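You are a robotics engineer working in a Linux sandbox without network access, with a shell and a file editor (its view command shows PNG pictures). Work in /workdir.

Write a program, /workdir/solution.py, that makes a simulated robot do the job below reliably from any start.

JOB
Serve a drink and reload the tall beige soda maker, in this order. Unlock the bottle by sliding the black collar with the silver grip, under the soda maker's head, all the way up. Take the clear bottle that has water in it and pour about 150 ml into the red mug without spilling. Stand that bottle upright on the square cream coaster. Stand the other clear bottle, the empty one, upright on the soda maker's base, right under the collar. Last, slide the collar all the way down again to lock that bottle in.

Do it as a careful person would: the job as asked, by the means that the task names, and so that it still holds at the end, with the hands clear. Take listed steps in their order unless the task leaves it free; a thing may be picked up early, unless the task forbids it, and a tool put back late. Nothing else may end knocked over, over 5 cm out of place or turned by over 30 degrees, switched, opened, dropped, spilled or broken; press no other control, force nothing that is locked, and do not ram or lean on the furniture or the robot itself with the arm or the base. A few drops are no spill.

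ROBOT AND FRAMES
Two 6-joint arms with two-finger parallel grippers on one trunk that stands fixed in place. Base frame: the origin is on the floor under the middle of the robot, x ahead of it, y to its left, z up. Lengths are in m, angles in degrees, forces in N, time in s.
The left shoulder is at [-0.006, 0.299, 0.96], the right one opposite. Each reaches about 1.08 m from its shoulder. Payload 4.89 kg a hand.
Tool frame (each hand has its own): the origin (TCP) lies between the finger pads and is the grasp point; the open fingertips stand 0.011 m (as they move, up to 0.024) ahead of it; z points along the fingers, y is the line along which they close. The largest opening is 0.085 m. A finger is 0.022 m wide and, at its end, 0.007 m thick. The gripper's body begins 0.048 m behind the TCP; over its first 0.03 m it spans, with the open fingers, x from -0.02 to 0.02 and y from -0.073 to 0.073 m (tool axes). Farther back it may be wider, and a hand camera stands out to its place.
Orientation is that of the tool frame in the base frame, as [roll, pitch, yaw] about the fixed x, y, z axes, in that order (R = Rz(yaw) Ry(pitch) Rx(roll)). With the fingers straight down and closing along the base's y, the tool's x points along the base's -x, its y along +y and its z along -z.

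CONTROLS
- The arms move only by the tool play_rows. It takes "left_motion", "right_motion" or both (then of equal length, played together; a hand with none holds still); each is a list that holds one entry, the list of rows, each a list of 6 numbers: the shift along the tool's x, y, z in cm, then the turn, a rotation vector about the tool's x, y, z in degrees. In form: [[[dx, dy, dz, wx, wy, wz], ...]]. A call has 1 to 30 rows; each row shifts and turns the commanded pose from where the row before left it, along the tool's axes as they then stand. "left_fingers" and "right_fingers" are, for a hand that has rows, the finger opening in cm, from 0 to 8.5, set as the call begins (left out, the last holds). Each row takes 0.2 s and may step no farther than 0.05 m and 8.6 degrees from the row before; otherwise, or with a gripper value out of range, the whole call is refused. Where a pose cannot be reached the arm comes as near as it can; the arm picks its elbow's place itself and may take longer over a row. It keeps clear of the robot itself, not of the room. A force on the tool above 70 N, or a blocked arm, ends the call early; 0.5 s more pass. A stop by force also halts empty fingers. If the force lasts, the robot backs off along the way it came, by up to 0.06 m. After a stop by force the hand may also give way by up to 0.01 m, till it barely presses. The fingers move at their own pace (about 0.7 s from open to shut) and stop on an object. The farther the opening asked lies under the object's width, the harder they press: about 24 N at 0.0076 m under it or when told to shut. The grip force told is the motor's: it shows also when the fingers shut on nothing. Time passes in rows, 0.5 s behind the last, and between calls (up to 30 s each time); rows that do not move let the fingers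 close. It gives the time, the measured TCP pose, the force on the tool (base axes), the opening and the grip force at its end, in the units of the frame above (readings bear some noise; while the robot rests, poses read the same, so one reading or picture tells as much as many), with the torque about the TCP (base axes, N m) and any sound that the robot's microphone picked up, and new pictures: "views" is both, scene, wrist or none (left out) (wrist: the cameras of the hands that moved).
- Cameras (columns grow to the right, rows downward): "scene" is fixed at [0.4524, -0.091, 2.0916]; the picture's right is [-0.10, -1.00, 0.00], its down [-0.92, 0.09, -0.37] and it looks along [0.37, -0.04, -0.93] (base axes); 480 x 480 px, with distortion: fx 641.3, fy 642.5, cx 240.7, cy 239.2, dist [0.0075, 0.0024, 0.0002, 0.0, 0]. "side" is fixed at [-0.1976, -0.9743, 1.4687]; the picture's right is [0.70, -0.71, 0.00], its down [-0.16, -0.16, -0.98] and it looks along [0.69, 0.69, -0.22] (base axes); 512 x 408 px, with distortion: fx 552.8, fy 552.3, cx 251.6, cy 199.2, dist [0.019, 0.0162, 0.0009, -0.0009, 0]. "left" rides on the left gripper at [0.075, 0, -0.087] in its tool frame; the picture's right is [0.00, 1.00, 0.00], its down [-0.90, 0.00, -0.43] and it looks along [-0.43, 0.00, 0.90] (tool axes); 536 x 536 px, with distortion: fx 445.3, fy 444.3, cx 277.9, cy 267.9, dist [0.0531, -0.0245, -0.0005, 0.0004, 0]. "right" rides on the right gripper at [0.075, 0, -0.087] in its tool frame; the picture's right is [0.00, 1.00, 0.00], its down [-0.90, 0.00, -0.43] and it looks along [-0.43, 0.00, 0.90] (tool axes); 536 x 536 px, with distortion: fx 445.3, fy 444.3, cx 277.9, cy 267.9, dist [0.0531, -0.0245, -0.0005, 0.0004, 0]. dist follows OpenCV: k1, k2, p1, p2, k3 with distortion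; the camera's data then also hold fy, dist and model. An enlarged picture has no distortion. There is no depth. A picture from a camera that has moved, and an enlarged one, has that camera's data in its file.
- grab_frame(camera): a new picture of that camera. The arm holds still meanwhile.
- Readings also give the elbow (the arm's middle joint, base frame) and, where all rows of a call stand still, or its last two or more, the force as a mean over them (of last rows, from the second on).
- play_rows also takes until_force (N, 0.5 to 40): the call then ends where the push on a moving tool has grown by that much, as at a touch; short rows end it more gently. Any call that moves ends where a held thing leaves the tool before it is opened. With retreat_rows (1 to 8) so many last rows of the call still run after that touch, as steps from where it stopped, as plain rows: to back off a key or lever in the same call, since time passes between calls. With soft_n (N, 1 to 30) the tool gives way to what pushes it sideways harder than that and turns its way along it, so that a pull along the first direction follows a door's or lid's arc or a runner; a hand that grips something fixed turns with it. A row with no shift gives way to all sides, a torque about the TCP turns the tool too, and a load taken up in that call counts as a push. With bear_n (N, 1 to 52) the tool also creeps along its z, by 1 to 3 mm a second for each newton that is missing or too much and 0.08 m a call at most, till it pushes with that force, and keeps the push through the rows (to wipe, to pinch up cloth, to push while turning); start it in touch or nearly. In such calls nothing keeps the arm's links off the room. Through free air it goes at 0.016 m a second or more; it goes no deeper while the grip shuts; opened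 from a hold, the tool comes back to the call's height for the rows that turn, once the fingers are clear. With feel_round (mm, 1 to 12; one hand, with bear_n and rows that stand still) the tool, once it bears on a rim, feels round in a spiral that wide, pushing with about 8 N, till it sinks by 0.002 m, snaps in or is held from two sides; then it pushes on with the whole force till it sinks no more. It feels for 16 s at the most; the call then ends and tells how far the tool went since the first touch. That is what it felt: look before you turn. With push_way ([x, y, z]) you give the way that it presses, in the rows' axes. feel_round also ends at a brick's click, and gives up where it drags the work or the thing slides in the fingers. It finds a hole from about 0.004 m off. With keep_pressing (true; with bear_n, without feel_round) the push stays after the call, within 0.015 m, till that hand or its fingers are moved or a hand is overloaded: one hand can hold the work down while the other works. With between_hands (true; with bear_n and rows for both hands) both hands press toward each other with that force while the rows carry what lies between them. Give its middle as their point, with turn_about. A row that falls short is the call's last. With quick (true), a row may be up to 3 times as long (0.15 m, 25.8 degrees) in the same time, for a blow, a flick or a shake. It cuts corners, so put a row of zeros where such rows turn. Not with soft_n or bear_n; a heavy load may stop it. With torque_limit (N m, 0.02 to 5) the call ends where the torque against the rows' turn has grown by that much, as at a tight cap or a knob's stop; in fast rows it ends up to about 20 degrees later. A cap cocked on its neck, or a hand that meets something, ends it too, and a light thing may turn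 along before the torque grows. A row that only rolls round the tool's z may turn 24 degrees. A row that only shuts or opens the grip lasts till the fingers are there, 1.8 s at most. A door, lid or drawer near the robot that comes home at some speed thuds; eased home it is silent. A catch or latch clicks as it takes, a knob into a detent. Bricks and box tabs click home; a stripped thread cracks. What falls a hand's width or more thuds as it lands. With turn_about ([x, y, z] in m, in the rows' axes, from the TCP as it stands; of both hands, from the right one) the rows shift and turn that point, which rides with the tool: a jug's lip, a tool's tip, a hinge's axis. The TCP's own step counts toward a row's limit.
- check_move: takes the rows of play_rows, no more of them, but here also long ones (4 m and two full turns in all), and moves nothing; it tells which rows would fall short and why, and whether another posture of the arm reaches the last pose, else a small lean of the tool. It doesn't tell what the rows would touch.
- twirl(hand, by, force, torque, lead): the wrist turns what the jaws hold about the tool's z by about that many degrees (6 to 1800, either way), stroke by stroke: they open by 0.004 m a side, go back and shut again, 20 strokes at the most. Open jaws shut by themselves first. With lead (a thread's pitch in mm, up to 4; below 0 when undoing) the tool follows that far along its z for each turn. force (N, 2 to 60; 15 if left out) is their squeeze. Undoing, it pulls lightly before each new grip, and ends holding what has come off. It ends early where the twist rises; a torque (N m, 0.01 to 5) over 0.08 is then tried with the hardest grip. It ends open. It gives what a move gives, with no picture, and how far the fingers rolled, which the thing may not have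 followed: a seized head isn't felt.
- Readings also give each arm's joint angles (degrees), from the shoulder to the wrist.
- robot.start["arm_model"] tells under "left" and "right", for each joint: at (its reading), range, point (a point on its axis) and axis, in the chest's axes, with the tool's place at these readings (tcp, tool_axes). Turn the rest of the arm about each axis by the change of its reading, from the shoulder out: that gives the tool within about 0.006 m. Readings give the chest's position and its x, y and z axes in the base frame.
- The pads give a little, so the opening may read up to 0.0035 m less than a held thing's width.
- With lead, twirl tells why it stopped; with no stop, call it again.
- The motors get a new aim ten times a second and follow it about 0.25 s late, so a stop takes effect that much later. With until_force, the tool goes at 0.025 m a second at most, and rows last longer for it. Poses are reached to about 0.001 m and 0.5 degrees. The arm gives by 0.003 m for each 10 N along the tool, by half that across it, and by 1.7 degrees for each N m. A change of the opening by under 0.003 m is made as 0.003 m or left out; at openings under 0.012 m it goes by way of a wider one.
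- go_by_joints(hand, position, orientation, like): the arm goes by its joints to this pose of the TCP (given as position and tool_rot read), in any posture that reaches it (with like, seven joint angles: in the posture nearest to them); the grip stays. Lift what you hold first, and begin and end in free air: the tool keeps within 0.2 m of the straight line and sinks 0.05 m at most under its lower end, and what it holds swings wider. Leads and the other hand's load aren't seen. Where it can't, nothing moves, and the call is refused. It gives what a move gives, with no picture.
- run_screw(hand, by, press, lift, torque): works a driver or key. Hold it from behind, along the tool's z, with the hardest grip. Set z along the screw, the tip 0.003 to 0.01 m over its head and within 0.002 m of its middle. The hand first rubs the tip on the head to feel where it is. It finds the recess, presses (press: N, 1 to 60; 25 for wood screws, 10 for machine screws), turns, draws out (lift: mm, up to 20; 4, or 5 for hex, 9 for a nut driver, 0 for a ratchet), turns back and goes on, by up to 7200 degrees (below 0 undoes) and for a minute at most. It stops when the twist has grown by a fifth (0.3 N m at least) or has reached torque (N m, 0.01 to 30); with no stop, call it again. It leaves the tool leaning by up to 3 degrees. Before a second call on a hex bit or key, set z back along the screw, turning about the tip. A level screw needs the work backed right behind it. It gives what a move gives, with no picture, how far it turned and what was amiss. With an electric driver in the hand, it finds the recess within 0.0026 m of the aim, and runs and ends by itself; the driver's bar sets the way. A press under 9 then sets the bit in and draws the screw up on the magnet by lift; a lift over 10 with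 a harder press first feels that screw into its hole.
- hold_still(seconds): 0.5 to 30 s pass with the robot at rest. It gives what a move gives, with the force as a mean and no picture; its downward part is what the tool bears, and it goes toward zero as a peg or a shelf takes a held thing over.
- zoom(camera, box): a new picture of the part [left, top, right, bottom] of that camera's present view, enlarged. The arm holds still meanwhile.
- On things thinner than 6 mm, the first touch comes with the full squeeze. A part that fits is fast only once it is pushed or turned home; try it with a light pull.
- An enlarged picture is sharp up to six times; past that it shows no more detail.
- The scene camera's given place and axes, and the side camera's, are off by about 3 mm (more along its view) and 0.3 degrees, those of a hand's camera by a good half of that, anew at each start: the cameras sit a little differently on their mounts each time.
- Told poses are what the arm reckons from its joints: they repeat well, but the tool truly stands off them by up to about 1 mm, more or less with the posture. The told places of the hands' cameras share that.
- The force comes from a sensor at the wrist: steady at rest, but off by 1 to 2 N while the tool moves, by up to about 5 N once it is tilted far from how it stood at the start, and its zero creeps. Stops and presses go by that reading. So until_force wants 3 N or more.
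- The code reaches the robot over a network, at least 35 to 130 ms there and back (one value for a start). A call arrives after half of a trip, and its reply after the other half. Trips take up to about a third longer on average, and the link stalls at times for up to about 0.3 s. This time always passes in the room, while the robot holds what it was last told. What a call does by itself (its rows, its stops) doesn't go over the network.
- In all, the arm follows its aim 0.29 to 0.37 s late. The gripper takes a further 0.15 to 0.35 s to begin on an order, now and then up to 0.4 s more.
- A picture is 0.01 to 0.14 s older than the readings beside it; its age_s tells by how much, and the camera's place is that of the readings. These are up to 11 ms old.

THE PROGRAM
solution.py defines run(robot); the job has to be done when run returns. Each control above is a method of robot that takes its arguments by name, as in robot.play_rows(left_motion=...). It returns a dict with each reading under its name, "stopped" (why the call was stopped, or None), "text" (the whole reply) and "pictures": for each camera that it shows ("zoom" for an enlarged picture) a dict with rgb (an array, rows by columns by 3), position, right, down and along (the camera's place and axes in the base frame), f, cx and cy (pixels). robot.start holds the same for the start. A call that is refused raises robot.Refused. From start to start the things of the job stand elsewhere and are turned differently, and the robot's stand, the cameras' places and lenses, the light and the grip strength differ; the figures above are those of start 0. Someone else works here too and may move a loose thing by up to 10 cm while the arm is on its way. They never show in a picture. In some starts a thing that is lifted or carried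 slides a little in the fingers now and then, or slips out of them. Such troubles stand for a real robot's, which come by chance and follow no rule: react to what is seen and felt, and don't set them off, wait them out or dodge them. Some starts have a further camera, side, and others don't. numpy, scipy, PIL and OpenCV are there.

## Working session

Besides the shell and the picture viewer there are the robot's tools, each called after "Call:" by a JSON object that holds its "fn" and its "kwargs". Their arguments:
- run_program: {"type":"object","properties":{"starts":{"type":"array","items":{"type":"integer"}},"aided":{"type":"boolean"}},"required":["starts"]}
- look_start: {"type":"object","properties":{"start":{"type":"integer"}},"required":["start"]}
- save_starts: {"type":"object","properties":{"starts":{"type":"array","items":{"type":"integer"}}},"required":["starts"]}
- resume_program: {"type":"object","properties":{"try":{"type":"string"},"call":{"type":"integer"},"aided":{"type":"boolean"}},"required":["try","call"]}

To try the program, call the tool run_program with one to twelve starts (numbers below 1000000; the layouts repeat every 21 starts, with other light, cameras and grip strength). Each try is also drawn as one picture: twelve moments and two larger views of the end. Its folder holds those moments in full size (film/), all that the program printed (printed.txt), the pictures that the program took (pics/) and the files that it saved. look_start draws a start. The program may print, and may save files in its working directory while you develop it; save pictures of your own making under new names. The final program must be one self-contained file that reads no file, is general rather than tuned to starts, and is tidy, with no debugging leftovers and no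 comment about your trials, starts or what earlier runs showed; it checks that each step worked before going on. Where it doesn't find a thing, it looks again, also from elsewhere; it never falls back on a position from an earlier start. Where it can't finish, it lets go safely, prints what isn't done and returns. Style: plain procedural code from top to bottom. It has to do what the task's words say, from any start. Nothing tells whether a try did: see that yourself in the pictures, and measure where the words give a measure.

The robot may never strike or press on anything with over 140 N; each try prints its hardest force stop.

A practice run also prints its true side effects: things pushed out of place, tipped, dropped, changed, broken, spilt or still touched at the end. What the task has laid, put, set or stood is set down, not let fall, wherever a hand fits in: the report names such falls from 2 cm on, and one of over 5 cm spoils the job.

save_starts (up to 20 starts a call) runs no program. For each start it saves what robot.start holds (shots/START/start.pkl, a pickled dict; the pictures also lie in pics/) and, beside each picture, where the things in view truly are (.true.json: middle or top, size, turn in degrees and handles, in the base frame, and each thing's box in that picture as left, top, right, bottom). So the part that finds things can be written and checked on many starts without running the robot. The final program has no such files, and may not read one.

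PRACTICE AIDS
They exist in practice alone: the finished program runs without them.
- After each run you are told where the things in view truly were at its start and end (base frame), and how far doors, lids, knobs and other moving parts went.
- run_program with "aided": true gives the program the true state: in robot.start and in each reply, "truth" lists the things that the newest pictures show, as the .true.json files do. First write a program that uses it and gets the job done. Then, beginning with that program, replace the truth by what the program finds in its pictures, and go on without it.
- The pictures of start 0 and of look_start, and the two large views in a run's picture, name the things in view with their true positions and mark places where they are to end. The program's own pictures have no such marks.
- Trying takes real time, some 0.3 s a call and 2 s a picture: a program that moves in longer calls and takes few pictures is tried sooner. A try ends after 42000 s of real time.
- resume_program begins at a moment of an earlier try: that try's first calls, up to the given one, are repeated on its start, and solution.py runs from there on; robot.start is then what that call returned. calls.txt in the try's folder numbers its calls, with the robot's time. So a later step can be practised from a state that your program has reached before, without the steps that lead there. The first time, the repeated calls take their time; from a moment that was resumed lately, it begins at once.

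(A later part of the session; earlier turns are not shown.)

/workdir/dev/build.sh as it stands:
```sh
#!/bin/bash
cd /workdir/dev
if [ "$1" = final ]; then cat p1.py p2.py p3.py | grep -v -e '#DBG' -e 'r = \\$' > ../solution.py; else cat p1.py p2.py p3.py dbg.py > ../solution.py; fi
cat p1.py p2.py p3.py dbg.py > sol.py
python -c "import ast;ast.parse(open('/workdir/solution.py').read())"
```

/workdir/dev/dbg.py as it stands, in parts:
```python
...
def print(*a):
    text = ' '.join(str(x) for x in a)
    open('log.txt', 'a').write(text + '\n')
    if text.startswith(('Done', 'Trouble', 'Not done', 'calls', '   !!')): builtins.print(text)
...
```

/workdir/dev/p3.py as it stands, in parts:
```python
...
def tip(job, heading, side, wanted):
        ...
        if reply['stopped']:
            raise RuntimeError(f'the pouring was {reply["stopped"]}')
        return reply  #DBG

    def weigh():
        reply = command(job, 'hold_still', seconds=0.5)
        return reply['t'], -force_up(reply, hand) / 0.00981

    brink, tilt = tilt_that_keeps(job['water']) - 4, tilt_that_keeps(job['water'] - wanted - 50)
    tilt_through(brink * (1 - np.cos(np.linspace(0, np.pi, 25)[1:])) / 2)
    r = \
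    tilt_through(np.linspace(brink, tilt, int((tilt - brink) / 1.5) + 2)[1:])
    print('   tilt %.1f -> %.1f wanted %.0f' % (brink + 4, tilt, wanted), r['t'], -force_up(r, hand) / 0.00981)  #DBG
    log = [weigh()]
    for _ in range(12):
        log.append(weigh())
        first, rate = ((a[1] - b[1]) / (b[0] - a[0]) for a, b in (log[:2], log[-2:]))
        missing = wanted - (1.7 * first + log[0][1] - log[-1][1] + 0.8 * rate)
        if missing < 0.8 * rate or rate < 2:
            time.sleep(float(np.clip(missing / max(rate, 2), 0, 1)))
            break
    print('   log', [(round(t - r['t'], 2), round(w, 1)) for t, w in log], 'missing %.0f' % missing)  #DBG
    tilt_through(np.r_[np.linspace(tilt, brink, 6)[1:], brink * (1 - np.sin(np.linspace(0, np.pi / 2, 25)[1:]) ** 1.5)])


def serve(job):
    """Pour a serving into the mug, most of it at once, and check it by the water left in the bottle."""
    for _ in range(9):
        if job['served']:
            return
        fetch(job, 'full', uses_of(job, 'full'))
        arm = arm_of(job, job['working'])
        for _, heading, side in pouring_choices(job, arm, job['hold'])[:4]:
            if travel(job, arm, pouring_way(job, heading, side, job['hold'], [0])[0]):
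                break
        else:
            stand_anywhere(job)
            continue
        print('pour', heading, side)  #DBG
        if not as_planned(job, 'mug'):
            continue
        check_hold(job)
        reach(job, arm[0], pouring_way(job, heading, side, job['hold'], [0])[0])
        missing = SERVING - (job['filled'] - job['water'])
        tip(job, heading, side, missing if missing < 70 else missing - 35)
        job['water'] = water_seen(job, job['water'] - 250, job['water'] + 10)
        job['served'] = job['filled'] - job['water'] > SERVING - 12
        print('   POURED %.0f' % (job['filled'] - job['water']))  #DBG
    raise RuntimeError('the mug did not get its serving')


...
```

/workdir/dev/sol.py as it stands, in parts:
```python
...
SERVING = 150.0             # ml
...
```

Call:
{"fn": "run_program", "kwargs": {"starts": [8,3], "aided": true}}

```text
start 8: the program ran to its end; ended at 299 s after 181 calls; force stops 0; side effects: none; picture: runs/016_start8/film.png
truly, at the start (base frame, m): bottle collar middle [0.926, 0.02, 1.159], slid to 0.046 (shut 0.0, open 0.046); soda bottle middle [0.943, 0.02, 1.031], turned 0.0 degrees; mug middle [0.736, -0.314, 0.942], turned 35.0 degrees; transfer coaster middle [0.74, 0.072, 0.902], turned -119.0 degrees; soda bottle middle [0.902, -0.147, 1.011], turned 27.0 degrees; soda maker seat top [0.943, 0.02, 0.921], turned -90.0 degrees
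truly, at the end (base frame, m): bottle collar middle [0.926, 0.02, 1.159], slid to 0.046 (shut 0.0, open 0.046); soda bottle middle [0.738, 0.074, 1.016], turned 1.0 degrees; mug middle [0.736, -0.314, 0.942], turned 35.0 degrees; transfer coaster middle [0.74, 0.072, 0.902], turned -119.0 degrees; soda bottle middle [0.94, 0.018, 1.031], turned 57.0 degrees; soda maker seat top [0.943, 0.02, 0.921], turned -90.0 degrees
truly, parts that move: bottle collar slides from 0 (shut) to 46 (open) mm: 46 at the start, -0 to 46 on the way, 46 at the end; soda maker gas key slides from 0 (shut) to 8 (open) mm: -0 at the start, -0 to -0 on the way, -0 at the end; citrus press lever turns from 0 (shut) to 60 (open) degrees: -0 at the start, -0 to -0 on the way, -0 at the end; baking counter first fourth drawer slides from 0 (shut) to 432 (open) mm: 0 at the start, 0 to 0 on the way, 0 at the end; coffee mill crank turns from 0 (shut) to 360 (open) degrees: -0 at the start, -0 to -0 on the way, -0 at the end; baking counter first third drawer slides from 0 (shut) to 432 (open) mm: 0 at the start, 0 to 0 on the way, 0 at the end
Done: about 143 ml served, and the soda maker is reloaded.
calls 181 looks 58 t 299.2 cpu 23

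start 3: the program ran to its end; ended at 353 s after 201 calls; force stops 0; side effects: none; picture: runs/016_start3/film.png
truly, at the start (base frame, m): bottle collar middle [1.018, 0.07, 1.159], slid to 0.046 (shut 0.0, open 0.046); soda bottle middle [1.035, 0.07, 1.031], turned 0.0 degrees; mug middle [0.802, -0.242, 0.942], turned 99.0 degrees; transfer coaster middle [0.723, 0.13, 0.902], turned 57.0 degrees; soda bottle middle [0.896, -0.035, 1.011], turned -92.0 degrees; soda maker seat top [1.035, 0.07, 0.921], turned -90.0 degrees
truly, at the end (base frame, m): bottle collar middle [1.018, 0.07, 1.159], slid to 0.046 (shut 0.0, open 0.046); soda bottle middle [0.723, 0.129, 1.016], turned 22.0 degrees; mug middle [0.802, -0.242, 0.942], turned 99.0 degrees; transfer coaster middle [0.723, 0.13, 0.902], turned 57.0 degrees; soda bottle middle [1.035, 0.072, 1.031], turned -166.0 degrees; soda maker seat top [1.035, 0.07, 0.921], turned -90.0 degrees
truly, parts that move: bottle collar slides from 0 (shut) to 46 (open) mm: 46 at the start, -0 to 46 on the way, 46 at the end; soda maker gas key slides from 0 (shut) to 8 (open) mm: -0 at the start, -0 to -0 on the way, -0 at the end; citrus press lever turns from 0 (shut) to 60 (open) degrees: -0 at the start, -0 to -0 on the way, -0 at the end; coffee mill crank turns from 0 (shut) to 360 (open) degrees: -0 at the start, -0 to -0 on the way, -0 at the end; baking counter first fourth drawer slides from 0 (shut) to 432 (open) mm: 0 at the start, 0 to 0 on the way, 0 at the end; milk frother key slides from 0 (shut) to 3 (open) mm: -0 at the start, -0 to -0 on the way, -0 at the end
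Done: about 128 ml served, and the soda maker is reloaded.
calls 201 looks 62 t 352.8 cpu 25
```

```bash
cd /workdir && cat runs/016_start8/log.txt && cat runs/016_start3/log.txt
```

```text
   maker   #5 score 1.61 [0.80 0.26 0.56] n 3 err [-3. -0.] kept [-1.5  0.9] 
   mug     #5 score 1.96 [0.47 0.79 0.69] n 3 err [0.4 5.5] kept [1.1 4.2] handle 30.0 35.0 
   coaster #5 score 2.56 [0.85 0.78 0.95] n 3 err [0. 3.] kept [-1.7  2.5] 
   empty   #5 score 1.01 [0.16 0.35 0.48] n 2 err [-2.  2.] kept [1.1 2.4] 
   press   #5 score 2.38 [0.67 0.75 0.94] n 3 [ 0.998 -0.295] 
   jug     #5 score 0.72 [0.00 0.05 0.66] n 1 [ 0.721 -0.574] 
collar ('right', 1) 15 0 90
   maker   #10 score 1.93 [0.83 0.39 0.56] n 4 err [-1.5  0.9] kept [-2.2  0.6] 
   steady left [-0.3  0.3 -8.1] [-1.9, 2.8, 21.8]
   collar z -46.0 F 0.0 [3.2, -0.6] 0.01 other [-2.7, 3.9, 22.4]
   collar z -4.2 F -19.6 [-0.7, -1.9] 0.01 other [-1.9, 3.3, 22.5]
   collar z 0.0 F -20.5 [0.9, -1.7] 0.01 other [-2.8, 3.3, 22.9]
   collar z 0.1 F -36.1 [2.5, 1.4] 0.01 other [-4.4, 3.4, 23.7]
   collar z 0.0 F -23.1 [1.7, 0.4] 0.01 other [-3.2, 3.3, 20.5]
   collar z -0.2 F -10.6 [3.1, -0.8] 0.01 other [-2.3, 3.4, 22.1]
   collar z -0.3 F -6.8 [3.4, -0.3] 0.01 other [-2.1, 3.9, 22.1]
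   collar z -0.4 F -2.8 [4.8, -0.5] 0.01 other [-2.7, 3.7, 22.3]
   collar height 44.5 seen -1.0 43.5 46.0
   maker   #40 score 1.05 [0.63 0.27] n 4 err [-2.2  0.6] kept [-2.9  0.6] 
take full ('left', 1) 0 -7.5 None
   full    #47 score 1.08 [0.25 0.30 0.39] n 4 err [-6.5  0.9] kept [-1.4  0. ] 
   water 486 score 2.03 #51
   water 490 score 2.23 #53
   hold #53 slide -0.9 height 109 w 0.0784 left [1.1, 0.2, -1.1] tilt 0
pour -60.0 -1
   mug     #60 score 0.69 [0.00 0.04 0.50] n 4 err [-3.2  2.2] kept [1.6 2.2] handle 30.0 35.0 
   water 473 score 1.49 #61
   hold #61 slide 2.9 height 112 w 0.0784 left [0.4, 0.8, 2.0] tilt 0
   tilt 79.6 -> 85.1 wanted 115 121.3 846.0754332313967
   log [(1.1, 818.6), (2.1, 799.2), (3.2, 784.9), (4.2, 776.8), (5.3, 765.5), (6.4, 763.5)] missing 26
   water 395 score 0.99 #72
   POURED 91
pour -67.5 -1
   mug     #76 score 0.60 [0.00 0.00 0.46] n 4 err [-3.4  7.2] kept [1.6 2.3] handle 30.0 35.0 
   water 391 score 1.12 #77
   hold #77 slide 0.9 height 113 w 0.0784 left [0.7, 1.0, 2.3] tilt 1
   tilt 82.7 -> 86.2 wanted 59 146.9 672.782874617737
   log [(1.1, 703.4), (2.2, 696.2), (3.2, 688.1), (4.3, 686.0)] missing 29
   water 365 score 1.03 #86
   POURED 121
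pour -67.5 -1
   mug     #90 score 0.61 [0.00 0.00 0.46] n 4 err [-3.4  7.3] kept [1.6 2.3] handle 30.0 35.0 
   water 361 score 1.35 #91
   hold #91 slide 0.9 height 114 w 0.0772 left [-1.2, 0.7, 2.9] tilt 0
   tilt 83.6 -> 86.2 wanted 29 169.9 632.0081549439349
   log [(1.0, 635.1), (2.1, 632.0), (3.1, 625.9), (4.2, 619.8), (5.2, 619.8)] missing 9
   water 339 score 1.16 #101
   POURED 147
stand full coaster 0.0
   coaster #107 score 0.60 [0.00 0.39 0.06] n 4 err [ 3.  -2.6] kept [-0.2  1.2] 
   water 328 score 0.80 #108
   hold #108 slide 2.4 height 116 w 0.076 left [-2.6, 0.5, 1.3] tilt 0
   touch stopped in row 21  foot -1.6 [-4.1, 6.6, -5.9]
   water 343 score 1.53 #112
   POURED by touch 143
   full    #117 score 1.25 [0.43 0.47 0.20] n 3 err [ 6.8 -0.8] kept [6.8 1.6] 
take empty ('right', 1) 0 0.0 None
   empty   #124 score 1.20 [0.16 0.45 0.44] n 5 err [ 4.6 -0. ] kept [4.2 0.1] 
   hold #130 slide -2.0 height 110 w 0.0788 left [-4.3, 0.0, -0.3] tilt 1
stand empty maker 30.0
   maker   #136 score 1.03 [0.58 0.00 0.30] n 4 err [2.1 0.6] kept [-0.   1.6] 
   hold #139 slide -4.0 height 110 w 0.0788 left [-4.1, -0.5, 0.6] tilt 0
   touch stopped in row 21  foot 0.0 [3.5, 2.4, 3.4]
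   empty   #148 score 1.20 [0.42 0.41 0.22] n 3 err [-2.  -1.4] kept [0.8 0.6] 
   neck offset [0.9 2.2 0. ] true [3. 2.]
collar ('right', 1) 15 0 90
   maker   #160 score 1.31 [0.60 0.27 0.29] n 4 err [-0.   1.6] kept [0.3 1.6] 
   collar z 46.0 F 0.3 [1.2, 1.4] 0.0096 other [-2.6, 5.6, -2.7]
   collar z 11.2 F 19.0 [4.0, 2.7] 0.0096 other [-3.0, 5.4, -2.5]
   collar z 7.3 F 18.5 [4.0, 2.3] 0.0096 other [-2.7, 5.9, -2.4]
   collar z 3.1 F 18.6 [4.6, 1.3] 0.0096 other [-2.7, 5.4, -2.6]
   collar z -0.6 F 19.7 [4.0, 1.8] 0.0096 other [-2.9, 5.7, -2.3]
   collar z -0.6 F 23.4 [3.9, 1.8] 0.0096 other [-3.0, 5.6, -2.5]
   collar z -0.7 F 27.9 [4.8, 2.2] 0.0096 other [-2.9, 5.6, -2.3]
   collar z -0.4 F 10.6 [1.4, 2.3] 0.0096 other [-2.2, 5.7, -2.6]
   collar z -0.3 F 3.6 [-0.5, 0.6] 0.0096 other [-3.1, 5.9, -2.4]
   collar height 2.0 seen 43.0 -1.0 0.0
   maker   #180 score 1.30 [0.82 0.33] n 4 err [5.3 1.6] kept [-0.8  1.7] 
Done: about 143 ml served, and the soda maker is reloaded.
calls 181 looks 58 t 299.2 cpu 23
   maker   #5 score 1.21 [0.74 -0.01 0.49] n 2 err [-5. -0.] kept [-5.8  1.3] 
   mug     #5 score 2.31 [0.81 0.86 0.64] n 3 err [-0.1  1.8] kept [0.1 3.8] handle 97.5 99.0 
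   coaster #5 score 2.12 [0.91 0.36 0.88] n 3 err [ 2. -0.] kept [-1.  -0.8] 
   empty   #5 score 1.25 [0.42 0.45 0.39] n 3 err [-1. -0.] kept [-2.2  0.5] 
   press   #5 score 2.23 [0.70 0.65 0.87] n 3 [ 1.    -0.247] 
   jug     #5 score 1.03 [0.02 0.39 0.62] n 2 [ 0.817 -0.525] 
collar ('right', -1) 15 15 -90
   maker   #10 score 1.84 [0.75 0.40 0.54] n 3 err [-0.8  1.3] kept [-4.3  1.2] 
   steady left [ -0.3   0.3 -10. ] [1.2, -0.2, 21.5]
   collar z -46.0 F 1.5 [1.8, 5.1] 0.0108 other [1.1, 0.0, 21.7]
   collar z -6.3 F -18.1 [-3.5, 1.4] 0.0108 other [-0.2, -0.1, 22.2]
   collar z -1.6 F -18.4 [-4.1, 1.2] 0.0108 other [0.0, 0.0, 22.3]
   collar z 0.5 F -20.1 [-6.7, 1.9] 0.0108 other [0.1, -0.1, 22.5]
   collar z 0.7 F -23.6 [-6.3, 2.7] 0.0108 other [-0.2, -0.3, 22.7]
   collar z 0.3 F -17.4 [-6.2, 1.4] 0.0108 other [0.0, 0.0, 22.3]
   collar z -0.0 F -16.6 [-3.8, 3.2] 0.0108 other [0.0, -0.1, 22.7]
   collar z -0.2 F -10.2 [-0.6, 5.1] 0.0108 other [0.5, -0.5, 22.1]
   collar z -0.3 F -1.9 [-1.6, 2.0] 0.0108 other [1.1, -0.4, 22.1]
   collar height 46.0 seen 1.0 47.0 45.9
   maker   #42 score 1.11 [0.64 0.31] n 3 err [-14.3   1.2] kept [-5.   1.1] 
take full ('left', 1) 0 -22.5 None
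   full    #49 score 1.13 [0.28 0.43 0.25] n 5 err [-3.2 -0.4] kept [-0.8 -0.4] 
   water 420 score 1.27 #53
   water 422 score 1.13 #55
   hold #55 slide -0.4 height 110 w 0.0796 left [1.5, -0.3, -0.7] tilt 0
pour -60.0 -1
   mug     #63 score 0.63 [0.00 0.00 0.48] n 4 err [0.2 3.6] kept [-0.2  3.6] handle 97.5 99.0 
   water 419 score 1.34 #64
   hold #64 slide 0.2 height 110 w 0.0796 left [0.9, -0.3, -0.4] tilt 0
   tilt 81.8 -> 87.3 wanted 115 127.1 244.64831804281346
   log [(1.1, 257.9), (2.1, 241.6), (3.2, 224.3), (4.3, 215.1), (5.4, 212.0), (6.5, 206.9), (7.6, 200.8), (8.6, 196.7), (9.7, 192.7), (10.8, 190.6)] missing 19
   water 318 score 1.29 #79
   POURED 102
pour -60.0 -1
   mug     #83 score 0.64 [0.00 0.00 0.49] n 4 err [-0.2  3.6] kept [-0.   3.7] handle 97.5 99.0 
   water 320 score 1.39 #84
   hold #84 slide -0.4 height 109 w 0.0796 left [1.8, 0.4, -0.7] tilt 0
   tilt 85.2 -> 88.5 wanted 48 157.5 183.48623853211012
   log [(1.1, 161.1), (2.1, 156.0), (3.3, 153.9)] missing 31
   water 287 score 1.20 #92
   POURED 133
pour -60.0 -1
   mug     #96 score 0.64 [0.00 0.00 0.49] n 4 err [-0.   3.7] kept [0.1 3.6] handle 97.5 99.0 
   water 287 score 1.23 #97
   hold #97 slide 0.0 height 109 w 0.0796 left [1.3, -0.1, -0.6] tilt 0
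   tilt 86.2 -> 88.5 wanted 17 180.1 163.09887869520898
   log [(1.1, 158.0), (2.2, 157.0)] missing 14
   water 280 score 1.28 #104
   POURED 140
stand full coaster 0.0
   coaster #110 score 0.86 [0.00 0.67 0.04] n 5 err [-1.8 -0.5] kept [-1.7 -0.5] 
   water 287 score 1.15 #111
   hold #111 slide -1.5 height 108 w 0.0796 left [1.2, 0.3, -2.6] tilt 0
   touch stopped in row 19  foot 2.6 [1.0, 0.2, -1.4]
   water 292 score 1.33 #115
   POURED by touch 128
   full    #120 score 0.92 [0.32 0.18 0.28] n 2 err [3.3 0.5] kept [ 8.6 -1. ] 
take empty ('left', -1) 3 30.0 None
   empty   #127 score 1.23 [0.50 0.28 0.30] n 6 err [3.7 0.2] kept [ 0.5 -0.2] 
   hold #133 slide 2.0 height 135 w 0.0796 left [-1.1, -0.4, 0.2] tilt 0
stand empty maker -45.0
   maker   #141 score 0.79 [0.00 0.32 0.32] n 4 err [-0.   1.1] kept [-3.9 -0.3] 
   hold #144 slide 2.0 height 135 w 0.0796 left [-0.5, -0.2, 0.1] tilt 0
   touch stopped in row 21  foot -0.3 [1.9, 0.3, 2.3]
   empty   #153 score 1.62 [0.52 0.65 0.30] n 3 err [ 1.1 -0.3] kept [-0.1  0.3] 
   neck offset [5.  0.8 0. ] true [5. 0.]
   touch stopped in row 10  foot -0.7 [1.6, 0.6, 2.2]
   neck offset [ 0.9 -1.6  0. ] true [ 0. -2.]
collar ('left', 1) -30 0 -90
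   maker   #180 score 1.26 [0.46 0.40 0.26] n 5 err [-3.9 -0.3] kept [-4.   0.1] 
   collar z 46.0 F 1.0 [-0.9, 2.0] 0.01 other [-0.2, 2.3, 0.4]
   collar z 12.3 F 18.0 [0.5, 2.1] 0.01 other [-0.3, 2.5, 0.5]
   collar z 8.3 F 18.1 [0.6, 2.3] 0.01 other [-0.5, 2.6, 0.4]
   collar z 4.3 F 17.8 [0.0, 2.7] 0.01 other [-0.3, 2.4, 0.5]
   collar z 0.5 F 18.2 [-0.4, 2.8] 0.01 other [-0.6, 2.6, 0.5]
   collar z -1.0 F 21.0 [0.6, 2.1] 0.01 other [-0.5, 2.6, 0.2]
   collar z -1.1 F 24.0 [0.8, 2.4] 0.01 other [-0.5, 2.6, 0.3]
   collar z -0.7 F 9.8 [-0.9, 2.6] 0.01 other [-0.5, 2.4, 0.6]
   collar z -0.5 F 2.8 [-0.9, 2.7] 0.01 other [-0.3, 2.6, 0.3]
   collar height 0.0 seen 45.5 -1.0 0.0
   maker   #200 score 1.14 [0.43 0.57] n 6 err [-4.  -4.9] kept [-3.5 -0.1] 
Done: about 128 ml served, and the soda maker is reloaded.
calls 201 looks 62 t 352.8 cpu 25
```

View /workdir/runs/016_start3/film.png

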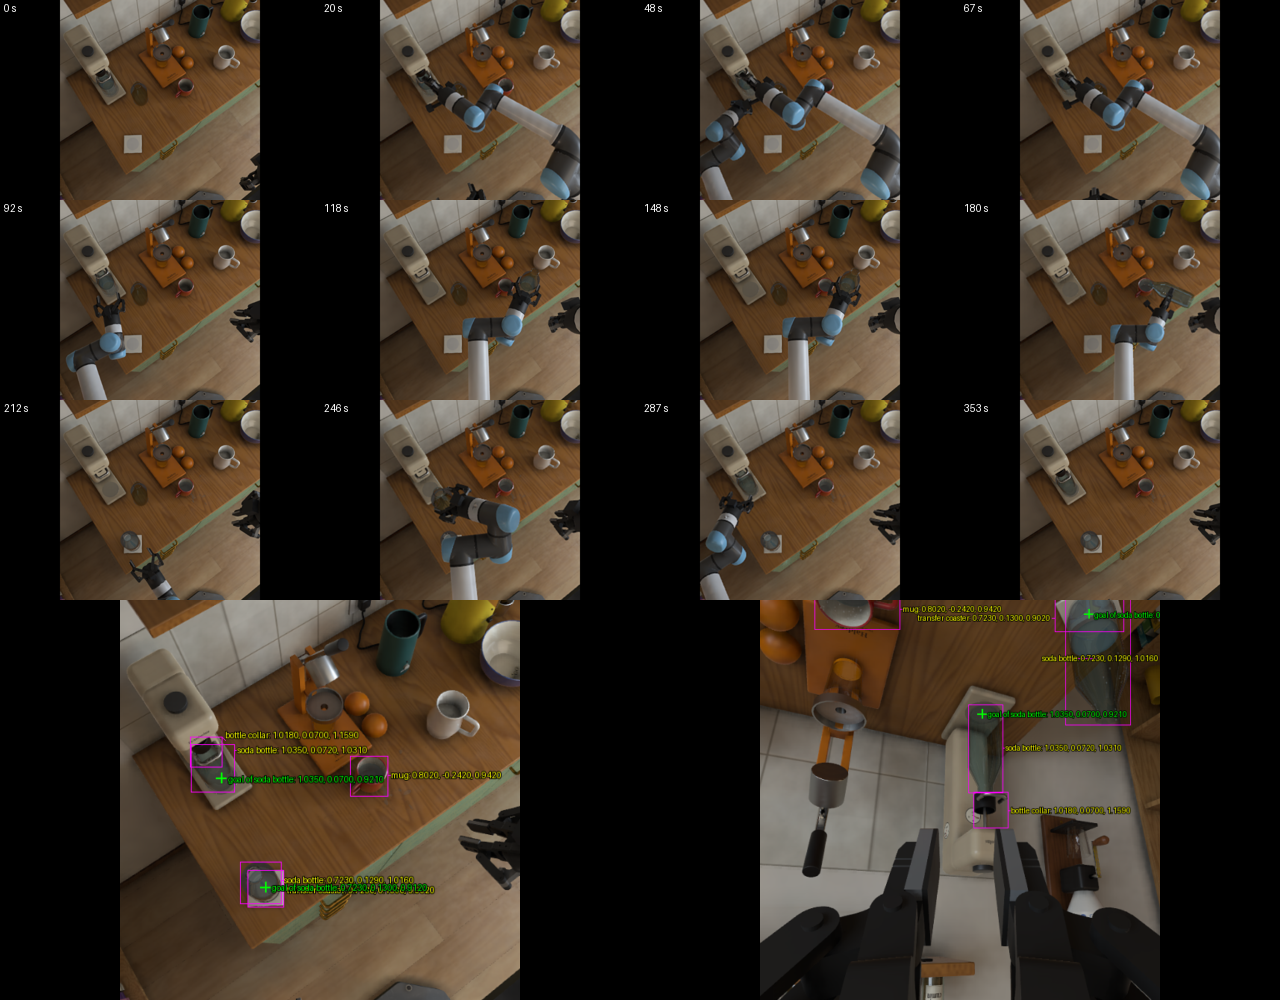

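```bash
cd /workdir/dev && python - <<'E'
s=open('p3.py').read()
def rep(a,b):
    global s
    assert s.count(a)==1,a
    s=s.replace(a,b)
rep("- wanted - 50)","- wanted - 68)")
rep("if missing < 0.8 * rate or rate < 2:","if missing < max(0.8 * rate, 2):")
rep("missing if missing < 70 else missing - 35","missing - (3 if missing < 70 else 28)")
rep("> SERVING - 12","> SERVING - 8")
open('p3.py','w').write(s)
E
./build.sh
cat > brief.py <<'E'
import sys,re,glob
for d in sorted(sum((glob.glob('/workdir/runs/%s'%a) for a in sys.argv[1:]),[])):
    L=open(d+'/log.txt').read().split('\n'); o=[]
    for l in L:
        t=l.strip()
        if t.startswith(('take','pour','stand','collar (')): o.append(re.sub(r"[(),']|np.float64|None",'',t).replace('left','L').replace('right','R').replace('  ',' '))
        elif t.startswith('POURED'): o.append(t.replace('POURED','P').replace(' by touch','t'))
        elif t.startswith('tilt'): o.append('w'+t.split('wanted')[1].split()[0])
        elif t.startswith('hold') and (abs(float(t.split()[3]))>5 or ('left [' in t and max(abs(x) for x in eval(t[t.index('left [')+5:t.index(']')+1]))>6)): o.append('<'+t+'>')
        elif t.startswith('touch') and abs(float(t.split('foot')[1].split()[0]))>4: o.append('<touch '+t.split('foot')[1].split()[0]+'>')
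        elif t.startswith('neck'): o.append(t.replace('neck offset','N').replace('  ',' '))
        elif t.startswith('water') and float(t.split()[3])<0.75: o.append('<'+t+'>')
        elif t.startswith(('!!','Trouble','Not done','NOT FOUND','call ')): o.append('\n   '+t[:200]+'\n  ')
        elif 'kept [' in t and max(abs(float(x)) for x in t.split('kept [')[1].split(']')[0].split())>7.5: o.append('<%s %s kept %s>'%(t.split()[0],t.split()[1],t.split('kept')[1].split(']')[0]))
    print(d.split('/')[-1],'; '.join(o))
E
```

```text
(no output)
```

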